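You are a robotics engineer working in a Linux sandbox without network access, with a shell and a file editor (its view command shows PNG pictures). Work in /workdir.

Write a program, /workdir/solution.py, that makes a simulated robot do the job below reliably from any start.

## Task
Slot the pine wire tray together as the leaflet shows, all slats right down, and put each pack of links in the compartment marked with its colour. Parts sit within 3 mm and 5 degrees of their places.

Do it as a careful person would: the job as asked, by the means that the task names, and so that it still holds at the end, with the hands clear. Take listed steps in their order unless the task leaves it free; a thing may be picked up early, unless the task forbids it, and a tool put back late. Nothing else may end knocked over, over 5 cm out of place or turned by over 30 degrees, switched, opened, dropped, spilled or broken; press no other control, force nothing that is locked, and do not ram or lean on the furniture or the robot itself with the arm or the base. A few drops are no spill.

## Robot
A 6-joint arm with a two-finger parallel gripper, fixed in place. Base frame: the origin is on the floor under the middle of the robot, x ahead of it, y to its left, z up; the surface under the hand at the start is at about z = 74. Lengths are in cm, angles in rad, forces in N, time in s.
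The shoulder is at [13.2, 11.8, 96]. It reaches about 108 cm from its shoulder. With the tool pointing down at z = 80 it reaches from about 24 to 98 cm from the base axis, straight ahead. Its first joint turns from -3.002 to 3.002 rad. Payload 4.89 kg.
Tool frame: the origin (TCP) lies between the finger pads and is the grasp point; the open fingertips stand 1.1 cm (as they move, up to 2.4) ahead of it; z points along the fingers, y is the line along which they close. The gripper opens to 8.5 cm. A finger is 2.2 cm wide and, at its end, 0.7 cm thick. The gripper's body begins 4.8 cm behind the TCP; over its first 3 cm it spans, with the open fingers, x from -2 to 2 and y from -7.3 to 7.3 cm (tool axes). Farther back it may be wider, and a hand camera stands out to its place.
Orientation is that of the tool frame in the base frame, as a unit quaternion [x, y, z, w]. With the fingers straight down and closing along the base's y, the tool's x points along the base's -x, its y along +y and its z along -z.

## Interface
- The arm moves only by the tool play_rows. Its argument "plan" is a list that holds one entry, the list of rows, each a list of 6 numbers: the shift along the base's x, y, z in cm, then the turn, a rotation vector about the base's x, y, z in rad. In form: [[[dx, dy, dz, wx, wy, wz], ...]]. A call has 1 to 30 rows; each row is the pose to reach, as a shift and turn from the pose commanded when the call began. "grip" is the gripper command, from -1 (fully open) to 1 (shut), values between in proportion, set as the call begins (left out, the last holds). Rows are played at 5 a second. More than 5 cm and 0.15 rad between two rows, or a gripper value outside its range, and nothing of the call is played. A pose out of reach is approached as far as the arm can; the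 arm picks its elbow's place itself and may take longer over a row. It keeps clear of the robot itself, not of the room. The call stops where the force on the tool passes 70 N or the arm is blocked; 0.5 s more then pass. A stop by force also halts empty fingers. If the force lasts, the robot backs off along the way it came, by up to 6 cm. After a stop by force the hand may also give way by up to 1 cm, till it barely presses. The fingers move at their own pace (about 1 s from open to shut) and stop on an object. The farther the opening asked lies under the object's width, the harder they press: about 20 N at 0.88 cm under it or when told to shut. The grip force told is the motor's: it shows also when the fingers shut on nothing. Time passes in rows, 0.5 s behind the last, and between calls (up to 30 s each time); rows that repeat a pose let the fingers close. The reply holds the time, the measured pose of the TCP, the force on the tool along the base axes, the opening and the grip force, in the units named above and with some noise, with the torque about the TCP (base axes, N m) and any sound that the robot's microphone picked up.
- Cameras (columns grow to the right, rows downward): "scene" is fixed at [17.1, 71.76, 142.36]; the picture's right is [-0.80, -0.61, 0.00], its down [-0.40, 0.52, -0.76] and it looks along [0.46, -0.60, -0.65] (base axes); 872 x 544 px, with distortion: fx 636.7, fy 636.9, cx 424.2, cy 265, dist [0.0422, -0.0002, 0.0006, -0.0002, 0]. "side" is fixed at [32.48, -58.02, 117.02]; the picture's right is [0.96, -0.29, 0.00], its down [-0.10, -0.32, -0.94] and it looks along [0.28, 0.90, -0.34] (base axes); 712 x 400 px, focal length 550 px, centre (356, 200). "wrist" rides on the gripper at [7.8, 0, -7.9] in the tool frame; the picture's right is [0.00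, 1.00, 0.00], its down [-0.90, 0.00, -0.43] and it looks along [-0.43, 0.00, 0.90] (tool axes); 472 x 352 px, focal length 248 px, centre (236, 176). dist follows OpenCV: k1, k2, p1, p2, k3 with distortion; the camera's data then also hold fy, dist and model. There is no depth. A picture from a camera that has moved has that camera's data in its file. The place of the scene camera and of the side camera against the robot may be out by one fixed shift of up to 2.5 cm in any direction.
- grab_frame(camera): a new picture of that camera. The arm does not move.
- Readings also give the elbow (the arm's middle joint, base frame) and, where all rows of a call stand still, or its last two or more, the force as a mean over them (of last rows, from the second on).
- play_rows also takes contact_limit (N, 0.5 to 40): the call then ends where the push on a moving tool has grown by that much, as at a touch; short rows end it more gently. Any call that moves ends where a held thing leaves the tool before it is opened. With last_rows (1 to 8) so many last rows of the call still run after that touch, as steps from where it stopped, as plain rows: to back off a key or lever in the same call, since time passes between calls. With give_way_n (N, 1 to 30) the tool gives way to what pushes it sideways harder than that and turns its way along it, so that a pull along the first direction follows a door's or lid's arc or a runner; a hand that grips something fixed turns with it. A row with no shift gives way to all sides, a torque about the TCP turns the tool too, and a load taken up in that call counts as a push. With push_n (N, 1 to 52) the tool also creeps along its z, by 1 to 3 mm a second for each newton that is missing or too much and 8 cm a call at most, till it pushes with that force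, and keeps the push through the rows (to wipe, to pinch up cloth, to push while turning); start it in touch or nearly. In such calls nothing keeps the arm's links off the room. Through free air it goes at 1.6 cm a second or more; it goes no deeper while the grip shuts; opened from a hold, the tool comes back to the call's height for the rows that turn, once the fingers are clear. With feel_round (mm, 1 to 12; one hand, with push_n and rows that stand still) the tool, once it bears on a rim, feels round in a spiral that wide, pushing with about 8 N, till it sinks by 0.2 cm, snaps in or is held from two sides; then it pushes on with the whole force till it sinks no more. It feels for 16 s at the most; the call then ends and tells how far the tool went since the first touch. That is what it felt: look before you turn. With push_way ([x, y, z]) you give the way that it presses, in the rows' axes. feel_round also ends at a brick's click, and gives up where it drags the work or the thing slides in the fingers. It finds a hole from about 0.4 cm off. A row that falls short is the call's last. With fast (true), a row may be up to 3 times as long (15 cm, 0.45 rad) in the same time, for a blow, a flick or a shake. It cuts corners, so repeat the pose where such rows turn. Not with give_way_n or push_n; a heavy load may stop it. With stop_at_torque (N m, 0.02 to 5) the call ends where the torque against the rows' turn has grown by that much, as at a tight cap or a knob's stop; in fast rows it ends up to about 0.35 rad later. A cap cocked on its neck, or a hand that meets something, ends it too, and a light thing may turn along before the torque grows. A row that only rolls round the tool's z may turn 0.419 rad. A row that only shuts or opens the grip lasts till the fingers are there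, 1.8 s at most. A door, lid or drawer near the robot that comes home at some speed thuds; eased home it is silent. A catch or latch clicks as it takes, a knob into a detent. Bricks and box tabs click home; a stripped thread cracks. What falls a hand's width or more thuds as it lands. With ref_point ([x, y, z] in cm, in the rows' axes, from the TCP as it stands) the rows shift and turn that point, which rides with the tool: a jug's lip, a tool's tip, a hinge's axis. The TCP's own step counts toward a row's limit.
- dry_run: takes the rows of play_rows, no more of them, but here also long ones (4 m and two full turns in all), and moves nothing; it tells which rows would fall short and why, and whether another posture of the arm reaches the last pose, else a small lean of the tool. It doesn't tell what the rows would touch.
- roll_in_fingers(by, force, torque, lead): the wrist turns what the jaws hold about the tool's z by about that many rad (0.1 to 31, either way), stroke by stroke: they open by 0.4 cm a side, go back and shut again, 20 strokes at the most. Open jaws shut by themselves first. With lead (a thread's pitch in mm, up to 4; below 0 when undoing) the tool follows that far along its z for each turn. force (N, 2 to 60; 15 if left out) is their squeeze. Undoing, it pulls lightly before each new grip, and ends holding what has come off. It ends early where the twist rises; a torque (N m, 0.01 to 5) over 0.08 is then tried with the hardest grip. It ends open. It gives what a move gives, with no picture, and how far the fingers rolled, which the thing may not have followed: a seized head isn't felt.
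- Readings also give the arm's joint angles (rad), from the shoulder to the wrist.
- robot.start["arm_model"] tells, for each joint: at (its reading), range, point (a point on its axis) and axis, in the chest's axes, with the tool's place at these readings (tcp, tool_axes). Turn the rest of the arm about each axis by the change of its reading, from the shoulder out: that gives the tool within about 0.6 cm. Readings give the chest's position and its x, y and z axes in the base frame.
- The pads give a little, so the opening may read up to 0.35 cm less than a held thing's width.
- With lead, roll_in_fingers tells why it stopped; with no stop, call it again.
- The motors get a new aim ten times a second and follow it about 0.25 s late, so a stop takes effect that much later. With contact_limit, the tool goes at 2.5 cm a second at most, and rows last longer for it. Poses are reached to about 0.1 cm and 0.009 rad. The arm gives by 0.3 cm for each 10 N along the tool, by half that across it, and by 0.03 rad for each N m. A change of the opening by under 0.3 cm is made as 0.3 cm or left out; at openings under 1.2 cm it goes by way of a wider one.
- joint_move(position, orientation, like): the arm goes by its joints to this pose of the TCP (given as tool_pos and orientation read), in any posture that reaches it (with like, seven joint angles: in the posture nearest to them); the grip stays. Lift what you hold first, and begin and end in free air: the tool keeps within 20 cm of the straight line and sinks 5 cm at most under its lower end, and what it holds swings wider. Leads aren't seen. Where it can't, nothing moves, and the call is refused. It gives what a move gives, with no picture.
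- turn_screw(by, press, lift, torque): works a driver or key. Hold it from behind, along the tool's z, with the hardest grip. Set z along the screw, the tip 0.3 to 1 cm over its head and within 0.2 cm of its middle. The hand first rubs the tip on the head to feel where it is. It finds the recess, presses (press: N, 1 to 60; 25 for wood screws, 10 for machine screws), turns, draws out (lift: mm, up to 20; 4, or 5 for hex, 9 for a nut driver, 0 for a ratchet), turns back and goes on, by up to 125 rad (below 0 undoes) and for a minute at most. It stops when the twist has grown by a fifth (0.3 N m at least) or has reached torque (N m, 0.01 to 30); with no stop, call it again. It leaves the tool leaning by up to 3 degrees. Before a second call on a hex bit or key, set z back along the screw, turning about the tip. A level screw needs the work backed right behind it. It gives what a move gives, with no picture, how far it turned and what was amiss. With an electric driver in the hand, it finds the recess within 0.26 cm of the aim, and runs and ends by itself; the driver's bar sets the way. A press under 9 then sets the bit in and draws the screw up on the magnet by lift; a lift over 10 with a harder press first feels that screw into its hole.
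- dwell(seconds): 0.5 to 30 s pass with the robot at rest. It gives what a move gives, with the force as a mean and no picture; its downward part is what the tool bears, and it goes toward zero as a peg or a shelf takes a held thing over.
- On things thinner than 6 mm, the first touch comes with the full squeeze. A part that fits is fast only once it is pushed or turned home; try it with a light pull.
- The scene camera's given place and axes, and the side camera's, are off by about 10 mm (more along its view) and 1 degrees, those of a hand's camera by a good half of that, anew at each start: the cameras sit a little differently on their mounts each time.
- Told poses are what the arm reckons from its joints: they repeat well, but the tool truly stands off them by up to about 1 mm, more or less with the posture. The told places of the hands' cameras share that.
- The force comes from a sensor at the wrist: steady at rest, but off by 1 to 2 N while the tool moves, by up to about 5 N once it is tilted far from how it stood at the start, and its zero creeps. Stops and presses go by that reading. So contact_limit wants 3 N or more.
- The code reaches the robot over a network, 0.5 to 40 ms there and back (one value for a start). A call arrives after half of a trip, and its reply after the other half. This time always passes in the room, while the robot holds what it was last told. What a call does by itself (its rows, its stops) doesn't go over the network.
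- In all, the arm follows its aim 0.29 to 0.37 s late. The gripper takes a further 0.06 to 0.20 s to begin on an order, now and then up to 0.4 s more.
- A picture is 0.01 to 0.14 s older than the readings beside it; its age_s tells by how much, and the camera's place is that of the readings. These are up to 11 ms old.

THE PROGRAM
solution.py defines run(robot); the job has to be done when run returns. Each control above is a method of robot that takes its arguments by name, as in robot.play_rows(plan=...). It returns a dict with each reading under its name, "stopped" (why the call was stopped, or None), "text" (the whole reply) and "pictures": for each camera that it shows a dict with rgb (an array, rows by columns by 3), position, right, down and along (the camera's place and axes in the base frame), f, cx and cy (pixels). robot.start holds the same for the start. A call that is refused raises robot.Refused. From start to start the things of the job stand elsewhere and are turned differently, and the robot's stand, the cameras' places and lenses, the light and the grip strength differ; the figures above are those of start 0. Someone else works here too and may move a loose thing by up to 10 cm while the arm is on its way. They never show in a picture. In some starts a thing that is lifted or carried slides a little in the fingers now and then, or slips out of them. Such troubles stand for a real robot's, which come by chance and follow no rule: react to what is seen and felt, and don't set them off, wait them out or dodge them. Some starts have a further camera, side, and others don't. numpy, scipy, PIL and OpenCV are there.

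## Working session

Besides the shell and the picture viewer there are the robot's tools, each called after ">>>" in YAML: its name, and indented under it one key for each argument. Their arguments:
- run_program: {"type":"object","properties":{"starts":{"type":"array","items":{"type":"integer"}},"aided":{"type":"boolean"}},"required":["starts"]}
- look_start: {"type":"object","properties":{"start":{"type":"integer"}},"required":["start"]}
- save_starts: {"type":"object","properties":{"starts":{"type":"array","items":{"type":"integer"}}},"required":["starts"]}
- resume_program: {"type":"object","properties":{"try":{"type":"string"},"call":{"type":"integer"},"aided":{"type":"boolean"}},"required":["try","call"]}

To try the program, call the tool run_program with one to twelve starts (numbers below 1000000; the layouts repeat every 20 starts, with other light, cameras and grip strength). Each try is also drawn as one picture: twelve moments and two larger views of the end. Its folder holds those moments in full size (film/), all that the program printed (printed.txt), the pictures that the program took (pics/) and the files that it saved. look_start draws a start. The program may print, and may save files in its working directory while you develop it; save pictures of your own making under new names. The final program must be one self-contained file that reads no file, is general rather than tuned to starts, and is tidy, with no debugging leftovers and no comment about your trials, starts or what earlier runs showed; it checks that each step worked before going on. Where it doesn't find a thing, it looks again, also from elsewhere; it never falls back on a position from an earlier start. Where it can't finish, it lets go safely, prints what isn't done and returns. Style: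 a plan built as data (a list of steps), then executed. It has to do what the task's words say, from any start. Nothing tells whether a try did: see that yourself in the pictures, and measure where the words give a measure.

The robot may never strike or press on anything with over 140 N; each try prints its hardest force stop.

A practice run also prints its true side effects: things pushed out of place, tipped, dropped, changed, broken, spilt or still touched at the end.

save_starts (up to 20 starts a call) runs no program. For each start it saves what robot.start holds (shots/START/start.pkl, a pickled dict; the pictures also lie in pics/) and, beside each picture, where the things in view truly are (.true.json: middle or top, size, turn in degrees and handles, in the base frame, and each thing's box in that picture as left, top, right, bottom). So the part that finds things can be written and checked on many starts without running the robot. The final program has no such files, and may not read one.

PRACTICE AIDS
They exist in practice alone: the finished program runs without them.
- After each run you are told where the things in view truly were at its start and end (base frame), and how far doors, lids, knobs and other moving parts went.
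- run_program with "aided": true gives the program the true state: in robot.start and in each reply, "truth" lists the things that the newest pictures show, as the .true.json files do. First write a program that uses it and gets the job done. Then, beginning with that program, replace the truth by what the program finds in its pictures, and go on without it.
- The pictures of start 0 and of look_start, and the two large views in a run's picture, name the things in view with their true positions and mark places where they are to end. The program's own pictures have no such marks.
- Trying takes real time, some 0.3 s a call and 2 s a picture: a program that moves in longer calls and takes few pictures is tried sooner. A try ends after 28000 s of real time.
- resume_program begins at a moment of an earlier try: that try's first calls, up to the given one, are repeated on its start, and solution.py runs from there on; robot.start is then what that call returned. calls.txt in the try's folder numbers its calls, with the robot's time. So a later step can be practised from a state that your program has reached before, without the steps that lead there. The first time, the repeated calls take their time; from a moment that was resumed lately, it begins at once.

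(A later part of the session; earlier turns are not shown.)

>>> run_program:
  starts: [1,2,3,5,6,8,10,12,13,15,16,17]
  aided: true

```text
start 1: the program ran to its end; ended at 636 s after 385 calls; force stops 0; side effects: none; picture: runs/010_start1/film.png
truly, at the start (base frame, cm): long notched slat middle [69.5, 41.0, 77.9], turned 0.0 degrees; long notched slat middle [69.5, 45.5, 77.9], turned 0.0 degrees; long notched slat middle [69.5, 50.0, 77.9], turned 0.0 degrees; short notched slat middle [69.5, 3.0, 77.5], turned -90.0 degrees; short notched slat middle [69.5, -1.0, 77.5], turned -90.0 degrees; short notched slat middle [69.5, -5.0, 77.5], turned -90.0 degrees; short notched slat middle [69.5, -9.0, 77.5], turned -90.0 degrees; red link pack middle [57.5, 18.5, 76.1], turned 0.0 degrees; blue link pack middle [53.1, 34.8, 76.1], turned 55.0 degrees; black link pack middle [51.3, 22.0, 75.1], turned 83.0 degrees; green link pack middle [57.5, 8.5, 76.1], turned 0.0 degrees; white link pack middle [57.5, 28.5, 76.1], turned 0.0 degrees; yellow link pack middle [57.5, 13.5, 76.1], turned 0.0 degrees; grooved pine floor middle [73.0, 21.0, 75.7], turned -90.0 degrees; tray kit board middle [69.5, 21.0, 75.3], turned -90.0 degrees
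truly, at the end (base frame, cm): long notched slat middle [80.7, 21.1, 78.5], turned 90.0 degrees; long notched slat middle [73.1, 21.1, 78.5], turned 90.0 degrees; long notched slat middle [65.5, 21.1, 78.5], turned 90.0 degrees; short notched slat middle [73.1, 32.5, 78.9], turned -90.0 degrees; short notched slat middle [73.1, 9.7, 78.9], turned -90.0 degrees; short notched slat middle [73.1, 24.9, 78.9], turned -90.0 degrees; short notched slat middle [73.1, 17.3, 78.9], turned -90.0 degrees; red link pack middle [77.0, 28.7, 77.5], turned -90.0 degrees; blue link pack middle [76.9, 21.2, 77.5], turned 91.0 degrees; black link pack middle [76.9, 13.5, 77.5], turned 92.0 degrees; green link pack middle [69.4, 28.6, 77.5], turned -89.0 degrees; white link pack middle [69.5, 21.0, 77.5], turned -89.0 degrees; yellow link pack middle [69.5, 13.5, 77.5], turned -90.0 degrees; tray kit board middle [69.5, 21.0, 75.3], turned -90.0 degrees; grooved pine floor middle [73.0, 21.0, 75.7], turned -90.0 degrees
slot in the near long slat: the long slat did not go into its slot
slot in the near long slat: the long slat did not go into its slot
The tray is slotted together and stocked.
sim t 636.3 pics 82 real 744

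start 2: the program ran to its end; ended at 553 s after 343 calls; force stops 0; side effects: links black on the floor; tray long2 is still touched; tray long3 is still touched; picture: runs/010_start2/film.png
truly, at the start (base frame, cm): long notched slat middle [74.5, 51.0, 77.9], turned 0.0 degrees; long notched slat middle [74.5, 55.5, 77.9], turned 0.0 degrees; long notched slat middle [74.5, 60.0, 77.9], turned 0.0 degrees; short notched slat middle [74.5, 13.0, 77.5], turned -90.0 degrees; short notched slat middle [74.5, 9.0, 77.5], turned -90.0 degrees; short notched slat middle [74.5, 5.0, 77.5], turned -90.0 degrees; short notched slat middle [74.5, 1.0, 77.5], turned -90.0 degrees; red link pack middle [62.5, 28.5, 76.1], turned 0.0 degrees; blue link pack middle [63.2, 45.6, 76.1], turned 129.0 degrees; black link pack middle [55.6, 35.4, 75.1], turned -91.0 degrees; green link pack middle [62.5, 18.5, 76.1], turned 0.0 degrees; white link pack middle [62.5, 38.5, 76.1], turned 0.0 degrees; yellow link pack middle [62.5, 23.5, 76.1], turned 0.0 degrees
truly, at the end (base frame, cm): long notched slat middle [76.7, 66.3, 92.9], turned -3.0 degrees; long notched slat middle [76.7, 58.7, 93.5], turned 177.0 degrees; long notched slat middle [76.2, 51.0, 93.5], turned 177.0 degrees; short notched slat middle [68.4, 59.1, 101.4], turned -3.0 degrees; short notched slat middle [85.7, 58.1, 86.5], turned -3.0 degrees; short notched slat middle [74.2, 58.8, 96.4], turned -3.0 degrees; short notched slat middle [79.9, 58.5, 91.5], turned -3.0 degrees; red link pack middle [61.1, 40.9, 77.1], turned -8.0 degrees; blue link pack middle [60.6, 45.7, 76.1], turned 94.0 degrees; black link pack middle [1.2, 32.3, 1.1], turned 111.0 degrees; green link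 pack middle [56.1, 31.5, 75.7], turned -6.0 degrees; white link pack middle [67.2, 32.4, 77.5], turned -6.0 degrees; yellow link pack middle [74.4, 31.2, 77.5], turned -6.0 degrees; grooved pine floor middle [74.8, 35.7, 75.7], turned -9.0 degrees; tray kit board middle [74.5, 31.0, 75.3], turned -90.0 degrees; blue work t-shirt middle [107.3, 62.4, 79.0], its own corners (two of the hem, then the upper outer ends) [[117.2, 58.1, 74.6], [114.0, 60.0, 74.5], [117.0, 66.4, 77.4], [117.0, 65.0, 74.8]], the middle of its top edge [101.4, 64.6, 82.2], 12% lying open
slot in the near long slat: the long slat did not go into its slot
put in the green pack: a move was cut short: stopped in row 6: the force on the tool changed by as much as was asked; the commanded pose now lies on the row's line, as far along as the tool got
put in the green pack: the tray is not where it was
put in the green pack: the tray is not where it was
put in the green pack: the tray is not where it was
Not done: put in the green pack; put in the black pack; put in the blue pack; stand clear
sim t 552.9 pics 86 real 703

start 3: the program ran to its end; ended at 633 s after 384 calls; force stops 0; side effects: none; picture: runs/010_start3/film.png
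truly, at the start (base frame, cm): long notched slat middle [69.5, 41.0, 77.9], turned 0.0 degrees; long notched slat middle [69.5, 45.5, 77.9], turned 0.0 degrees; long notched slat middle [69.5, 50.0, 77.9], turned 0.0 degrees; short notched slat middle [69.5, 3.0, 77.5], turned -90.0 degrees; short notched slat middle [69.5, -1.0, 77.5], turned -90.0 degrees; short notched slat middle [69.5, -5.0, 77.5], turned -90.0 degrees; short notched slat middle [69.5, -9.0, 77.5], turned -90.0 degrees; red link pack middle [57.5, 18.5, 76.1], turned 0.0 degrees; blue link pack middle [51.4, 33.9, 75.7], turned 154.0 degrees; black link pack middle [57.5, 23.5, 76.1], turned 0.0 degrees; green link pack middle [57.5, 8.5, 76.1], turned 0.0 degrees; white link pack middle [57.5, 28.5, 76.1], turned 0.0 degrees; yellow link pack middle [57.5, 13.5, 76.1], turned 0.0 degrees; tray kit board middle [69.5, 21.0, 75.3], turned -90.0 degrees; grooved pine floor middle [73.0, 21.0, 75.7], turned -90.0 degrees
truly, at the end (base frame, cm): long notched slat middle [80.6, 21.8, 78.9], turned 90.0 degrees; long notched slat middle [73.0, 22.0, 78.9], turned 90.0 degrees; long notched slat middle [65.4, 22.2, 78.9], turned 90.0 degrees; short notched slat middle [73.0, 33.3, 79.6], turned -91.0 degrees; short notched slat middle [73.0, 10.5, 78.9], turned -91.0 degrees; short notched slat middle [73.0, 25.7, 79.4], turned -91.0 degrees; short notched slat middle [73.0, 18.1, 79.1], turned -91.0 degrees; red link pack middle [76.8, 28.9, 77.5], turned -90.0 degrees; blue link pack middle [51.3, 33.9, 75.7], turned 154.0 degrees; black link pack middle [57.5, 23.5, 76.1], turned 0.0 degrees; green link pack middle [69.1, 29.1, 77.5], turned 89.0 degrees; white link pack middle [69.3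, 21.5, 77.5], turned -91.0 degrees; yellow link pack middle [69.3, 13.9, 77.5], turned -90.0 degrees; grooved pine floor middle [73.0, 21.0, 75.7], turned -90.0 degrees; tray kit board middle [69.5, 21.0, 75.3], turned -90.0 degrees; wire tray leaflet middle [100.2, 9.2, 87.3], turned -93.0 degrees
slot in the far long slat: the long slat did not go into its slot
slot in the near long slat: the long slat did not go into its slot
put in the green pack: the green pack has moved
put in the green pack: a move was cut short: stopped in row 6: the force on the tool changed by as much as was asked; the commanded pose now lies on the row's line, as far along as the tool got
put in the green pack: a move was cut short: stopped in row 2: the force on the tool changed by as much as was asked; the commanded pose now lies on the row's line, as far along as the tool got
put in the green pack: the green pack has moved
Not done: put in the green pack; put in the black pack; put in the blue pack; stand clear
sim t 632.9 pics 93 real 764

start 5: the program ran to its end; ended at 561 s after 339 calls; force stops 0; side effects: none; picture: runs/010_start5/film.png
truly, at the start (base frame, cm): long notched slat middle [79.5, 31.0, 77.9], turned 0.0 degrees; long notched slat middle [79.5, 35.5, 77.9], turned 0.0 degrees; long notched slat middle [79.5, 40.0, 77.9], turned 0.0 degrees; short notched slat middle [79.5, -7.0, 77.5], turned -90.0 degrees; short notched slat middle [79.5, -11.0, 77.5], turned -90.0 degrees; short notched slat middle [79.5, -15.0, 77.5], turned -90.0 degrees; short notched slat middle [79.5, -19.0, 77.5], turned -90.0 degrees; red link pack middle [67.5, 8.5, 76.1], turned 0.0 degrees; blue link pack middle [66.6, 26.8, 76.1], turned -173.0 degrees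; black link pack middle [60.5, 11.2, 75.1], turned 112.0 degrees; green link pack middle [65.5, -1.5, 76.1], turned -154.0 degrees; white link pack middle [68.8, 16.3, 76.1], turned 58.0 degrees; yellow link pack middle [67.5, 3.5, 76.1], turned 0.0 degrees
truly, at the end (base frame, cm): long notched slat middle [90.6, 11.1, 78.5], turned 90.0 degrees; long notched slat middle [83.0, 11.0, 78.5], turned -90.0 degrees; long notched slat middle [75.4, 11.0, 78.5], turned 90.0 degrees; short notched slat middle [83.0, 22.4, 78.9], turned -90.0 degrees; short notched slat middle [83.0, -0.3, 78.9], turned -90.0 degrees; short notched slat middle [83.0, 14.8, 78.9], turned -90.0 degrees; short notched slat middle [83.0, 7.3, 78.9], turned -90.0 degrees; red link pack middle [86.8, 18.7, 77.5], turned -91.0 degrees; blue link pack middle [86.8, 11.1, 77.5], turned -89.0 degrees; black link pack middle [86.9, 3.6, 77.5], turned 89.0 degrees; green link pack middle [79.3, 18.6, 77.5], turned -89.0 degrees; white link pack middle [79.2, 11.1, 77.5], turned 91.0 degrees; yellow link pack middle [79.3, 3.5, 77.5], turned -90.0 degrees; tray kit board middle [79.5, 11.0, 75.3], turned -90.0 degrees; grooved pine floor middle [83.0, 11.0, 75.7], turned -90.0 degrees
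The tray is slotted together and stocked.
sim t 560.7 pics 74 real 656

start 6: the program ran to its end; ended at 234 s after 122 calls; force stops 0; side effects: none; picture: runs/010_start6/film.png
truly, at the start (base frame, cm): long notched slat middle [69.5, 31.0, 77.9], turned 0.0 degrees; long notched slat middle [69.5, 35.5, 77.9], turned 0.0 degrees; long notched slat middle [69.5, 40.0, 77.9], turned 0.0 degrees; short notched slat middle [69.5, -7.0, 77.5], turned -90.0 degrees; short notched slat middle [69.5, -11.0, 77.5], turned -90.0 degrees; short notched slat middle [69.5, -15.0, 77.5], turned -90.0 degrees; short notched slat middle [69.5, -19.0, 77.5], turned -90.0 degrees; red link pack middle [57.5, 8.5, 76.1], turned 0.0 degrees; blue link pack middle [56.3, 27.0, 76.1], turned 13.0 degrees; black link pack middle [50.4, 11.1, 75.1], turned -90.0 degrees; green link pack middle [50.7, -1.0, 75.1], turned -71.0 degrees; white link pack middle [50.7, 18.3, 75.6], turned 3.0 degrees; yellow link pack middle [57.5, 3.5, 76.1], turned 0.0 degrees
truly, at the end (base frame, cm): long notched slat middle [77.2, 24.5, 76.7], turned -37.0 degrees; long notched slat middle [71.1, 35.1, 76.9], turned -1.0 degrees; long notched slat middle [71.3, 35.1, 77.5], turned -1.0 degrees; short notched slat middle [69.5, -7.0, 77.5], turned -90.0 degrees; short notched slat middle [69.5, -11.0, 77.5], turned -90.0 degrees; short notched slat middle [69.5, -15.0, 77.5], turned -90.0 degrees; short notched slat middle [69.5, -19.0, 77.5], turned -90.0 degrees; red link pack middle [57.5, 8.5, 76.1], turned 0.0 degrees; blue link pack middle [56.3, 27.0, 76.1], turned 12.0 degrees; black link pack middle [50.4, 11.1, 75.1], turned -90.0 degrees; green link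 pack middle [50.7, -1.0, 75.1], turned -71.0 degrees; white link pack middle [50.7, 18.4, 75.6], turned 3.0 degrees; yellow link pack middle [57.5, 3.5, 76.1], turned 0.0 degrees; grooved pine floor middle [73.0, 11.0, 75.7], turned -90.0 degrees; tray kit board middle [69.5, 11.0, 75.3], turned -90.0 degrees; blue work t-shirt middle [102.3, 42.4, 79.0], its own corners (two of the hem, then the upper outer ends) [[112.2, 38.1, 74.6], [109.0, 39.9, 74.5], [112.1, 46.4, 77.4], [112.0, 44.9, 74.8]], the middle of its top edge [96.5, 44.6, 82.2], 12% lying open
slot in the far long slat: the long slat did not go into its slot
slot in the far long slat: a move was cut short: stopped in row 9: the held thing left the tool; the commanded pose is now the measured one
slot in the far long slat: a move was cut short: stopped in row 2: the force on the tool changed by as much as was asked; the commanded pose now lies on the row's line, as far along as the tool got
slot in the far long slat: the long slat did not go into its slot
Not done: slot in the far long slat; slot in the middle long slat; slot in the near long slat; slot in the left end short slat; slot in the right end short slat; slot in the left inner short slat; slot in the right inner short slat; put in the white pack; put in the yellow pack; put in the red pack; put in the green pack; put in the black pack; put in the blue pack; stand clear
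sim t 233.5 pics 33 real 388

start 8: the program ran to its end; ended at 573 s after 348 calls; force stops 0; side effects: tray long2 is still touched; tray long3 is still touched; picture: runs/010_start8/film.png
truly, at the start (base frame, cm): long notched slat middle [84.5, 46.0, 77.9], turned 0.0 degrees; long notched slat middle [84.5, 50.5, 77.9], turned 0.0 degrees; long notched slat middle [84.5, 55.0, 77.9], turned 0.0 degrees; short notched slat middle [84.5, 8.0, 77.5], turned -90.0 degrees; short notched slat middle [84.5, 4.0, 77.5], turned -90.0 degrees; short notched slat middle [84.5, 0.0, 77.5], turned -90.0 degrees; short notched slat middle [84.5, -4.0, 77.5], turned -90.0 degrees; red link pack middle [72.5, 23.5, 76.1], turned 0.0 degrees; blue link pack middle [70.5, 41.1, 76.1], turned 75.0 degrees; black link pack middle [72.5, 28.5, 76.1], turned 0.0 degrees; green link pack middle [72.5, 13.5, 76.1], turned 0.0 degrees; white link pack middle [72.5, 33.5, 76.1], turned 0.0 degrees; yellow link pack middle [65.1, 20.3, 75.1], turned -106.0 degrees
truly, at the end (base frame, cm): long notched slat middle [83.3, 58.5, 94.0], turned 179.0 degrees; long notched slat middle [83.5, 51.0, 95.0], turned -1.0 degrees; long notched slat middle [83.3, 43.3, 95.1], turned -1.0 degrees; short notched slat middle [73.7, 51.2, 100.9], turned -2.0 degrees; short notched slat middle [93.6, 50.7, 89.7], turned -2.0 degrees; short notched slat middle [80.4, 51.0, 97.2], turned -2.0 degrees; short notched slat middle [87.0, 50.9, 93.5], turned -2.0 degrees; red link pack middle [91.4, 37.9, 77.5], turned 114.0 degrees; blue link pack middle [70.5, 41.1, 76.1], turned 75.0 degrees; black link pack middle [72.5, 28.5, 76.1], turned 0.0 degrees; green link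 pack middle [84.5, 35.0, 77.5], turned -67.0 degrees; white link pack middle [87.4, 28.2, 77.5], turned -66.0 degrees; yellow link pack middle [90.4, 21.2, 77.5], turned -70.0 degrees; grooved pine floor middle [91.0, 29.4, 75.7], turned -67.0 degrees; tray kit board middle [84.5, 26.0, 75.3], turned -90.0 degrees
slot in the right end short slat: the short slat did not go into its slot
put in the green pack: a move was cut short: stopped in row 6: the force on the tool changed by as much as was asked; the commanded pose now lies on the row's line, as far along as the tool got
put in the green pack: the tray is not where it was
put in the green pack: the tray is not where it was
put in the green pack: the tray is not where it was
Not done: put in the green pack; put in the black pack; put in the blue pack; stand clear
sim t 572.8 pics 86 real 701

start 10: the program ran to its end; ended at 359 s after 180 calls; force stops 0; side effects: none; picture: runs/010_start10/film.png
truly, at the start (base frame, cm): long notched slat middle [69.5, 41.0, 77.9], turned 0.0 degrees; long notched slat middle [69.5, 45.5, 77.9], turned 0.0 degrees; long notched slat middle [69.5, 50.0, 77.9], turned 0.0 degrees; short notched slat middle [69.5, 3.0, 77.5], turned -90.0 degrees; short notched slat middle [69.5, -1.0, 77.5], turned -90.0 degrees; short notched slat middle [69.5, -5.0, 77.5], turned -90.0 degrees; short notched slat middle [69.5, -9.0, 77.5], turned -90.0 degrees; red link pack middle [57.5, 18.5, 76.1], turned 0.0 degrees; blue link pack middle [50.2, 36.0, 75.1], turned -86.0 degrees; black link pack middle [57.5, 23.5, 76.1], turned 0.0 degrees; green link pack middle [56.0, 7.0, 76.1], turned -19.0 degrees; white link pack middle [53.8, 28.8, 76.1], turned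 -27.0 degrees; yellow link pack middle [57.5, 13.5, 76.1], turned 0.0 degrees
truly, at the end (base frame, cm): long notched slat middle [70.2, 39.6, 78.9], turned -7.0 degrees; long notched slat middle [65.4, 20.7, 78.9], turned -90.0 degrees; long notched slat middle [73.0, 20.9, 78.5], turned -90.0 degrees; short notched slat middle [69.5, 3.0, 77.5], turned -90.0 degrees; short notched slat middle [69.5, -1.0, 77.5], turned -90.0 degrees; short notched slat middle [69.5, -5.0, 77.5], turned -90.0 degrees; short notched slat middle [69.5, -9.0, 77.5], turned -90.0 degrees; red link pack middle [57.5, 18.5, 76.1], turned 0.0 degrees; blue link pack middle [50.2, 36.0, 75.1], turned -86.0 degrees; black link pack middle [57.5, 23.5, 76.1], turned 0.0 degrees; green link pack middle [56.0, 7.0, 76.1], turned -19.0 degrees; white link pack middle [53.8, 28.8, 76.1], turned -27.0 degrees; yellow link pack middle [57.5, 13.5, 76.1], turned 0.0 degrees; grooved pine floor middle [73.0, 21.0, 75.7], turned -90.0 degrees; tray kit board middle [69.5, 21.0, 75.3], turned -90.0 degrees; blue work t-shirt middle [102.3, 52.4, 79.0], its own corners (two of the hem, then the upper outer ends) [[112.2, 48.1, 74.6], [109.0, 49.9, 74.5], [112.1, 56.4, 77.4], [112.0, 54.9, 74.8]], the middle of its top edge [96.5, 54.6, 82.2], 12% lying open
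slot in the far long slat: a move was cut short: stopped in row 5: the held thing left the tool; the commanded pose is now the measured one
slot in the near long slat: no long slat was found
slot in the near long slat: the long slat is not right down
slot in the near long slat: no long slat was found
slot in the near long slat: no long slat was found
Not done: slot in the near long slat; slot in the left end short slat; slot in the right end short slat; slot in the left inner short slat; slot in the right inner short slat; put in the white pack; put in the yellow pack; put in the red pack; put in the green pack; put in the black pack; put in the blue pack; stand clear
sim t 359.4 pics 63 real 519

start 12: the program ran to its end; ended at 323 s after 176 calls; force stops 0; side effects: none; picture: runs/010_start12/film.png
truly, at the start (base frame, cm): long notched slat middle [79.5, 41.0, 77.9], turned 0.0 degrees; long notched slat middle [79.5, 45.5, 77.9], turned 0.0 degrees; long notched slat middle [79.5, 50.0, 77.9], turned 0.0 degrees; short notched slat middle [79.5, 3.0, 77.5], turned -90.0 degrees; short notched slat middle [79.5, -1.0, 77.5], turned -90.0 degrees; short notched slat middle [79.5, -5.0, 77.5], turned -90.0 degrees; short notched slat middle [79.5, -9.0, 77.5], turned -90.0 degrees; red link pack middle [67.5, 18.5, 76.1], turned 0.0 degrees; blue link pack middle [61.2, 35.2, 75.1], turned 100.0 degrees; black link pack middle [61.0, 25.0, 75.1], turned -84.0 degrees; green link pack middle [67.5, 8.5, 76.1], turned 0.0 degrees; white link pack middle [67.5, 28.5, 76.1], turned 0.0 degrees; yellow link pack middle [67.5, 13.5, 76.1], turned 0.0 degrees
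truly, at the end (base frame, cm): long notched slat middle [75.9, 20.9, 78.5], turned 87.0 degrees; long notched slat middle [83.7, 20.5, 78.5], turned 87.0 degrees; long notched slat middle [71.3, 23.5, 77.9], turned 90.0 degrees; short notched slat middle [79.5, 3.0, 77.5], turned -90.0 degrees; short notched slat middle [79.5, -1.0, 77.5], turned -90.0 degrees; short notched slat middle [79.5, -5.0, 77.5], turned -90.0 degrees; short notched slat middle [79.5, -9.0, 77.5], turned -90.0 degrees; red link pack middle [67.5, 18.5, 76.1], turned 0.0 degrees; blue link pack middle [61.2, 35.2, 75.1], turned 100.0 degrees; black link pack middle [61.0, 25.0, 75.1], turned -84.0 degrees; green link pack middle [67.5, 8.5, 76.1], turned 0.0 degrees; white link pack middle [67.5, 28.5, 76.1], turned 0.0 degrees; yellow link pack middle [67.5, 13.5, 76.1], turned 0.0 degrees; tray kit board middle [79.5, 21.0, 75.3], turned -90.0 degrees; grooved pine floor middle [83.7, 20.5, 75.7], turned -93.0 degrees; wire tray leaflet middle [107.7, 7.4, 87.3], turned -89.0 degrees
slot in the middle long slat: the long slat did not go into its slot
slot in the near long slat: a move was cut short: stopped in row 3: the held thing left the tool; the commanded pose is now the measured one
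slot in the near long slat: no long slat was found
slot in the near long slat: the long slat is not right down
slot in the near long slat: a move was cut short: stopped in row 4: the force on the tool changed by as much as was asked; the commanded pose now lies on the row's line, as far along as the tool got
Not done: slot in the near long slat; slot in the left end short slat; slot in the right end short slat; slot in the left inner short slat; slot in the right inner short slat; put in the white pack; put in the yellow pack; put in the red pack; put in the green pack; put in the black pack; put in the blue pack; stand clear
sim t 323.0 pics 47 real 472

start 13: the program ran to its end; ended at 668 s after 410 calls; force stops 0; side effects: none; picture: runs/010_start13/film.png
truly, at the start (base frame, cm): long notched slat middle [74.5, 36.0, 77.9], turned 0.0 degrees; long notched slat middle [74.5, 40.5, 77.9], turned 0.0 degrees; long notched slat middle [74.5, 45.0, 77.9], turned 0.0 degrees; short notched slat middle [74.5, -2.0, 77.5], turned -90.0 degrees; short notched slat middle [74.5, -6.0, 77.5], turned -90.0 degrees; short notched slat middle [74.5, -10.0, 77.5], turned -90.0 degrees; short notched slat middle [74.5, -14.0, 77.5], turned -90.0 degrees; red link pack middle [62.5, 13.5, 76.1], turned 0.0 degrees; blue link pack middle [64.7, 30.7, 76.1], turned -89.0 degrees; black link pack middle [62.5, 18.5, 76.1], turned 0.0 degrees; green link pack middle [55.5, 4.0, 75.1], turned -68.0 degrees; white link pack middle [62.5, 23.5, 76.1], turned 0.0 degrees; yellow link pack middle [62.5, 8.5, 76.1], turned 0.0 degrees
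truly, at the end (base frame, cm): long notched slat middle [85.6, 16.0, 78.5], turned -90.0 degrees; long notched slat middle [78.0, 16.0, 78.5], turned 90.0 degrees; long notched slat middle [70.4, 15.9, 78.5], turned -90.0 degrees; short notched slat middle [78.0, 27.4, 78.9], turned -90.0 degrees; short notched slat middle [78.1, 4.6, 78.9], turned -90.0 degrees; short notched slat middle [78.0, 19.8, 78.9], turned -90.0 degrees; short notched slat middle [78.0, 12.2, 78.9], turned -90.0 degrees; red link pack middle [81.8, 23.6, 77.5], turned -89.0 degrees; blue link pack middle [82.0, 15.9, 77.5], turned -91.0 degrees; black link pack middle [81.9, 8.5, 77.5], turned -90.0 degrees; green link pack middle [74.3, 23.5, 77.5], turned -89.0 degrees; white link pack middle [74.2, 16.0, 77.5], turned -88.0 degrees; yellow link pack middle [74.3, 8.4, 77.5], turned -90.0 degrees; tray kit board middle [74.5, 16.0, 75.3], turned -90.0 degrees; grooved pine floor middle [78.0, 16.0, 75.7], turned -90.0 degrees
slot in the far long slat: the long slat did not go into its slot
slot in the far long slat: the long slat did not go into its slot
slot in the near long slat: the long slat did not go into its slot
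slot in the near long slat: the long slat did not go into its slot
The tray is slotted together and stocked.
sim t 667.6 pics 87 real 766

start 15: the program ran to its end; ended at 352 s after 171 calls; force stops 0; side effects: none; picture: runs/010_start15/film.png
truly, at the start (base frame, cm): long notched slat middle [64.5, 31.0, 77.9], turned 0.0 degrees; long notched slat middle [64.5, 35.5, 77.9], turned 0.0 degrees; long notched slat middle [64.5, 40.0, 77.9], turned 0.0 degrees; short notched slat middle [64.5, -7.0, 77.5], turned -90.0 degrees; short notched slat middle [64.5, -11.0, 77.5], turned -90.0 degrees; short notched slat middle [64.5, -15.0, 77.5], turned -90.0 degrees; short notched slat middle [64.5, -19.0, 77.5], turned -90.0 degrees; red link pack middle [52.5, 8.5, 76.1], turned 0.0 degrees; blue link pack middle [46.4, 26.4, 75.7], turned 45.0 degrees; black link pack middle [52.5, 13.5, 76.1], turned 0.0 degrees; green link pack middle [52.5, -1.5, 76.1], turned 0.0 degrees; white link pack middle [45.8, 18.2, 75.1], turned 107.0 degrees; yellow link pack middle [52.5, 3.5, 76.1], turned 0.0 degrees
truly, at the end (base frame, cm): long notched slat middle [67.6, 24.5, 76.8], turned 41.0 degrees; long notched slat middle [75.6, 11.0, 78.5], turned 90.0 degrees; long notched slat middle [66.4, 36.1, 77.2], turned 3.0 degrees; short notched slat middle [64.5, -7.0, 77.5], turned -90.0 degrees; short notched slat middle [64.5, -11.0, 77.5], turned -90.0 degrees; short notched slat middle [64.5, -15.0, 77.5], turned -90.0 degrees; short notched slat middle [64.5, -19.0, 77.5], turned -90.0 degrees; red link pack middle [52.5, 8.5, 76.1], turned 0.0 degrees; blue link pack middle [46.4, 26.4, 75.7], turned 45.0 degrees; black link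 pack middle [52.5, 13.5, 76.1], turned 0.0 degrees; green link pack middle [52.5, -1.5, 76.1], turned 0.0 degrees; white link pack middle [45.8, 18.2, 75.1], turned 107.0 degrees; yellow link pack middle [52.5, 3.5, 76.1], turned 0.0 degrees; grooved pine floor middle [68.0, 11.0, 75.7], turned -90.0 degrees; tray kit board middle [64.5, 11.0, 75.3], turned -90.0 degrees; blue work t-shirt middle [97.3, 42.4, 79.0], its own corners (two of the hem, then the upper outer ends) [[107.2, 38.1, 74.6], [104.0, 39.9, 74.5], [107.1, 46.4, 77.4], [107.0, 44.9, 74.8]], the middle of its top edge [91.5, 44.6, 82.2], 12% lying open
slot in the far long slat: a move was cut short: stopped in row 10: the held thing left the tool; the commanded pose is now the measured one
slot in the middle long slat: the long slat did not go into its slot
slot in the middle long slat: no long slat was found
slot in the middle long slat: no long slat was found
slot in the middle long slat: no long slat was found
Not done: slot in the middle long slat; slot in the near long slat; slot in the left end short slat; slot in the right end short slat; slot in the left inner short slat; slot in the right inner short slat; put in the white pack; put in the yellow pack; put in the red pack; put in the green pack; put in the black pack; put in the blue pack; stand clear
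sim t 351.8 pics 65 real 503

start 16: the program ran to its end; ended at 558 s after 339 calls; force stops 0; side effects: none; picture: runs/010_start16/film.png
truly, at the start (base frame, cm): long notched slat middle [84.5, 41.0, 77.9], turned 0.0 degrees; long notched slat middle [84.5, 45.5, 77.9], turned 0.0 degrees; long notched slat middle [84.5, 50.0, 77.9], turned 0.0 degrees; short notched slat middle [84.5, 3.0, 77.5], turned -90.0 degrees; short notched slat middle [84.5, -1.0, 77.5], turned -90.0 degrees; short notched slat middle [84.5, -5.0, 77.5], turned -90.0 degrees; short notched slat middle [84.5, -9.0, 77.5], turned -90.0 degrees; red link pack middle [72.5, 18.5, 76.1], turned 0.0 degrees; blue link pack middle [68.1, 33.0, 76.1], turned -177.0 degrees; black link pack middle [72.5, 23.5, 76.1], turned 0.0 degrees; green link pack middle [72.5, 8.5, 76.1], turned 0.0 degrees; white link pack middle [72.5, 28.5, 76.1], turned 0.0 degrees; yellow link pack middle [66.8, 13.3, 75.8], turned -25.0 degrees
truly, at the end (base frame, cm): long notched slat middle [95.6, 21.1, 78.5], turned 90.0 degrees; long notched slat middle [88.0, 21.0, 78.5], turned -90.0 degrees; long notched slat middle [80.4, 21.0, 78.5], turned 90.0 degrees; short notched slat middle [88.1, 32.5, 78.9], turned -90.0 degrees; short notched slat middle [88.0, 9.6, 78.9], turned -90.0 degrees; short notched slat middle [88.1, 24.8, 78.9], turned -90.0 degrees; short notched slat middle [88.0, 17.3, 78.9], turned -90.0 degrees; red link pack middle [91.9, 28.5, 77.5], turned 90.0 degrees; blue link pack middle [91.7, 21.1, 77.5], turned -90.0 degrees; black link pack middle [91.8, 13.5, 77.5], turned -91.0 degrees; green link pack middle [84.2, 28.7, 77.5], turned 92.0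 degrees; white link pack middle [84.2, 21.0, 77.5], turned -90.0 degrees; yellow link pack middle [84.2, 13.5, 77.5], turned -89.0 degrees; tray kit board middle [84.5, 21.0, 75.3], turned -90.0 degrees; grooved pine floor middle [88.0, 21.0, 75.7], turned -90.0 degrees
The tray is slotted together and stocked.
sim t 558.4 pics 74 real 644

start 17: the program ran to its end; ended at 581 s after 352 calls; force stops 0; side effects: none; picture: runs/010_start17/film.png
truly, at the start (base frame, cm): long notched slat middle [64.5, 36.0, 77.9], turned 0.0 degrees; long notched slat middle [64.5, 40.5, 77.9], turned 0.0 degrees; long notched slat middle [64.5, 45.0, 77.9], turned 0.0 degrees; short notched slat middle [64.5, -2.0, 77.5], turned -90.0 degrees; short notched slat middle [64.5, -6.0, 77.5], turned -90.0 degrees; short notched slat middle [64.5, -10.0, 77.5], turned -90.0 degrees; short notched slat middle [64.5, -14.0, 77.5], turned -90.0 degrees; red link pack middle [52.5, 13.5, 76.1], turned 0.0 degrees; blue link pack middle [52.5, 28.5, 76.1], turned 0.0 degrees; black link pack middle [45.8, 21.9, 75.1], turned 110.0 degrees; green link pack middle [52.5, 3.5, 76.1], turned 0.0 degrees; white link pack middle [52.5, 23.5, 76.1], turned 0.0 degrees; yellow link pack middle [52.5, 8.5, 76.1], turned 0.0 degrees; tray kit board middle [64.5, 16.0, 75.3], turned -90.0 degrees; grooved pine floor middle [68.0, 16.0, 75.7], turned -90.0 degrees
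truly, at the end (base frame, cm): long notched slat middle [75.4, 16.0, 78.5], turned -90.0 degrees; long notched slat middle [67.8, 16.0, 78.5], turned 90.0 degrees; long notched slat middle [60.2, 15.9, 78.5], turned 90.0 degrees; short notched slat middle [67.7, 27.4, 78.9], turned -90.0 degrees; short notched slat middle [67.9, 4.6, 78.9], turned -90.0 degrees; short notched slat middle [67.7, 19.8, 78.9], turned 90.0 degrees; short notched slat middle [67.8, 12.2, 78.9], turned -90.0 degrees; red link pack middle [71.2, 23.6, 77.5], turned -90.0 degrees; blue link pack middle [52.5, 28.5, 76.1], turned 0.0 degrees; black link pack middle [45.8, 21.9, 75.1], turned 110.0 degrees; green link pack middle [52.5, 3.5, 76.1], turned 0.0 degrees; white link pack middle [64.0, 15.9, 77.5], turned -88.0 degrees; yellow link pack middle [64.2, 8.3, 77.5], turned -88.0 degrees; grooved pine floor middle [67.8, 16.0, 75.7], turned -90.0 degrees; tray kit board middle [64.5, 16.0, 75.3], turned -90.0 degrees; wire tray leaflet middle [97.9, 2.7, 87.3], turned -96.0 degrees
slot in the left inner short slat: the short slat did not go into its slot
put in the red pack: a move was cut short: stopped in row 6: the force on the tool changed by as much as was asked; the commanded pose now lies on the row's line, as far along as the tool got
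put in the red pack: a move was cut short: stopped in row 2: the force on the tool changed by as much as was asked; the commanded pose now lies on the row's line, as far along as the tool got
put in the red pack: a move was cut short: stopped in row 2: the force on the tool changed by as much as was asked; the commanded pose now lies on the row's line, as far along as the tool got
put in the red pack: a move was cut short: stopped in row 2: the force on the tool changed by as much as was asked; the commanded pose now lies on the row's line, as far along as the tool got
Not done: put in the red pack; put in the green pack; put in the black pack; put in the blue pack; stand clear
sim t 581.0 pics 90 real 708
```

```bash
cd /workdir && wc -l src/*.py && cat src/a_geom.py src/b_arm.py
```

```text
  111 src/a_geom.py
  117 src/b_arm.py
  173 src/c_view.py
   89 src/d_find.py
   93 src/e_pack.py
  430 src/f_job.py
   55 src/z_devtail.py
 1068 total
"""Slot the pine wire tray together and stock it with the six packs of links.

Lengths are in cm, angles in rad and forces in N.  A pose is a 4 x 4 matrix in the base frame.
A slat or pack has its origin in its middle, x along its length and z up.  The tray has its
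origin in the middle of the floor plate's top and y along the grooves.  The hand has its origin
at the TCP, y along the closing line and z from the fingertips towards the wrist.
"""
from collections import namedtuple
from functools import cache, cached_property
from itertools import product

import cv2
import numpy as np
from numpy.linalg import inv, norm
from scipy.ndimage import gaussian_filter1d, map_coordinates
from scipy.optimize import least_squares
from scipy.spatial.transform import Rotation

DEG = np.pi / 180

# ---------------------------------------------------------------------------------- the kit

TABLE_HEIGHT = 74.0                     # as told; a first guess for the measured height
BOARD = (33.0, 70.0, 1.0)
PLATE = (18.4, 26.6, 1.4)
DOTS = list(product((-3.8, 3.8), (-7.6, 0.0, 7.6)))
DOT_RADIUS = 2.4
WALL_HEIGHT = 5.0                       # top of a seated slat over the plate
SLAT_THICKNESS = 0.6
NOTCH_MOUTH = 1.04
HOLDER = (1.8, 2.3, 1.6)
PACK_LENGTH, PACK_WIDTH, PACK_HEIGHT = 5.8, 2.6, 2.25       # a hexagonal bundle on a flat

# notches: those in the top edge; holders: where the rack holds it; travel: how far it slots in;
# grips: places along it from which the hand's camera sees a notch or an end of it.
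SlatKind = namedtuple('SlatKind', 'name length height notches holders travel grips')
LONG = SlatKind('long slat', 25.4, 5.8, (-11.4, -3.8, 3.8, 11.4), (-8.0, 8.0), 0.8, (0.0, -1.5))
SHORT = SlatKind('short slat', 17.8, 5.0, (), (-3.8, 3.8), 5.0, (-1.9, -3.8))


# --------------------------------------------------------------------------------- geometry

def pose(x=0.0, y=0.0, z=0.0, yaw=0.0, pitch=0.0, roll=0.0):
    matrix = np.eye(4)
    matrix[:3, :3] = Rotation.from_euler('ZYX', (yaw, pitch, roll)).as_matrix()
    matrix[:3, 3] = x, y, z
    return matrix


def coords(matrix):
    """The inverse of pose(): x, y, z, yaw, pitch and roll."""
    return np.r_[matrix[:3, 3], Rotation.from_matrix(matrix[:3, :3]).as_euler('ZYX')]


def raised(matrix, by):
    return pose(z=by) @ matrix


def at_height(matrix, z):
    return raised(matrix, z - matrix[2, 3])


def carried(matrix, points):
    return np.asarray(points) @ matrix[:3, :3].T + matrix[:3, 3]


def unit(vectors):
    return vectors / (norm(vectors, axis=-1, keepdims=True) + 1e-12)


def spread(low, high, gap):
    return np.linspace(low, high, int(np.ceil((high - low) / gap)) + 1)


HALF_TURN = pose(yaw=np.pi)


class Solid(namedtuple('Solid', 'pose normals halves')):
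    """A convex body: all that lies between some pairs of parallel faces."""

    def distance(self, points):
        """How far the points lie outside (a lower bound); negative inside."""
        return (abs(carried(inv(self.pose), points) @ self.normals.T) - self.halves).max(-1)

    def hides(self, eye, points):
        """Whether the body stands between the eye and each point."""
        back = inv(self.pose)
        start = carried(back, eye) @ self.normals.T
        run = carried(back, points) @ self.normals.T - start + 1e-9
        ends = np.array([(-self.halves - start) / run, (self.halves - start) / run])
        enter, leave = ends.min(0).max(-1), ends.max(0).min(-1)
        return (enter < leave) & (leave > 0) & ((1 - enter) * norm(points - eye, axis=-1) > 0.4)


def box(middle, size, margin=0.0):
    return Solid(middle, np.eye(3), np.array(size) / 2 + margin)


def slat_solid(kind, middle, margin=0.0):
    return box(middle, (kind.length, SLAT_THICKNESS, kind.height), margin)


def pack_solid(middle):
    normals = [(1, 0, 0)] + [(0, np.sin(a), np.cos(a)) for a in (-60 * DEG, 0, 60 * DEG)]
    return Solid(middle, np.array(normals), np.array([PACK_LENGTH] + 3 * [PACK_HEIGHT]) / 2)


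def clearance(points, solids):
    return min(solid.distance(points).min() for solid in solids)


# ------------------------------------------------------------------------- the hand and arm

FULLY_OPEN = 8.5
MOST_YAW = 135 * DEG                    # keeps the last joint inside its range
MOST_STRETCH = 0.985                    # of the arm's full length
TOOL_IN_HAND = Rotation.from_quat([0, 1, 0, 0])


class Setback(Exception):
    """A part of a step did not work; the step may be tried again."""


def tip_depth(opening):
    """How far the fingertips stand ahead of the TCP; they swing forward as they close."""
    return np.sqrt(5.75 ** 2 - (opening / 2 - 0.57) ** 2) - 3.3


def box_points(low, high, gap):
    """Points all over the faces of a box."""
    points = np.array(list(product(*(spread(a, b, gap) for a, b in zip(low, high)))))
    return points[(np.isclose(points, low) | np.isclose(points, high)).any(1)]


@cache
def hand_points(opening):
    """Points over the fingertips, fingers, knuckles, palm and camera."""
    pad, tip = opening / 2, -tip_depth(opening)
    half = np.concatenate([box_points((-1.1, pad, tip), (1.1, pad + 0.75, tip + 0.6), 0.4),
                           box_points((-1.1, pad, tip + 0.6), (1.1, pad + 1.4, tip + 4.05), 0.5),
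                           box_points((-1.35, pad, tip + 4.05), (1.35, pad + 3.2, 4.8), 0.55),
                           box_points((-2, 0, 4.8), (2, 7.3, 7.8), 1),
                           box_points((-10.5, 0, 7), (-6, 2.2, 10), 1)])
    return np.concatenate([half, half * (1, -1, 1)])


def hand_blockers(hand, opening):
    """Boxes that cover the fingers and the palm in the pictures of the hand's camera."""
    tip = -tip_depth(opening)
    fingers = [box(hand @ pose(0, side * (opening / 2 + 0.95), tip + 2), (2.8, 1.7, 4.6)) for side in (-1, 1)]
    return fingers + [box(hand @ pose(z=tip + 7), (4.2, 16, 6))]


def hand_pose(reading):
    hand = pose(*reading['tool_pos'])
    hand[:3, :3] = (Rotation.from_quat(reading['orientation']) * TOOL_IN_HAND.inv()).as_matrix()
    return hand


class Arm:
    """Moves the hand to poses in the base frame, and knows how far it reaches."""

    def __init__(self, robot):
        self.robot = robot
        self.reading = robot.start
        self.aim = self.hand
        model = robot.start['arm_model']
        joints, axis = np.array(model['point']), np.array(model['axis'][1])
        self.foot = joints[0] + robot.start['chest position']
        self.length = sum(norm(np.cross(joints[b] - joints[a], axis)) for a, b in ((1, 3), (3, 4)))
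        self.sideways = (joints[5] - joints[0]) @ axis
        self.wrist_length = abs((joints[6] - joints[5]) @ model['axis'][5])
        self.tool_length = abs((model['tcp'] - joints[5]) @ model['axis'][6])

    @property
    def hand(self):
        return hand_pose(self.reading)

    @property
    def opening(self):
        return self.reading['grip_width']

    def stretch(self, hand):
        """The share of the arm's full length that a pose of the hand takes."""
        wrist = hand[:3, 3] + self.tool_length * hand[:3, 2] - self.foot
        heading = np.arctan2(wrist[1], wrist[0]) - np.arcsin(min(self.sideways / norm(wrist[:2]), 1))
        axis = np.array([-np.sin(heading), np.cos(heading), 0])
        return norm(wrist - self.sideways * axis - self.wrist_length * unit(np.cross(axis, hand[:3, 2]))) / self.length

    def within_reach(self, hand):
        """The pose, drawn in towards the robot as far as the arm needs."""
        while self.stretch(hand) > MOST_STRETCH:
            hand = pose(*(0.1 * unit(self.foot[:2] - hand[:2, 3]))) @ hand
        return hand

    def go(self, target, pace=3.0, rest=1, opening=None, touch=None):
        """Move straight to a pose at pace cm a row and rest some rows.  Tells why it stopped short."""
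        options = {} if touch is None else {'contact_limit': touch}
        if opening is not None:
            options['grip'] = 1 - 2 * float(opening) / FULLY_OPEN
        start, way = coords(self.aim), coords(target) - coords(self.aim)
        count = int(max(norm(way[:3]) / pace, abs(way[3:]).sum() / 0.13)) + 1
        path = [pose(*(start + way * k / count)) for k in range(1, count + 1)] + rest * [target]
        for first in range(0, len(path), 22):
            part = path[first:first + 22]
            rows = [np.r_[(step - self.aim)[:3, 3], Rotation.from_matrix((step @ inv(self.aim))[:3, :3]).as_rotvec()]
                    for step in part]
            self.reading = self.robot.play_rows(plan=[np.array(rows).tolist()], **options)
            self.aim = self.hand if self.reading['stopped'] else part[-1]
            if self.reading['stopped']:
                return self.reading['stopped']
        return None

    def move(self, target, **how):
        """Move where nothing should be in the way."""
        stopped = self.go(target, **how)
        if stopped:
            raise Setback(f'a move was cut short: {stopped}')

    def settle(self, target):
        """Take out what is left between the measured pose and a nearby target."""
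        self.aim = self.hand
        self.move(target, pace=1.0, rest=2)

    def grip(self, opening):
        self.go(self.aim, rest=4, opening=opening)
```

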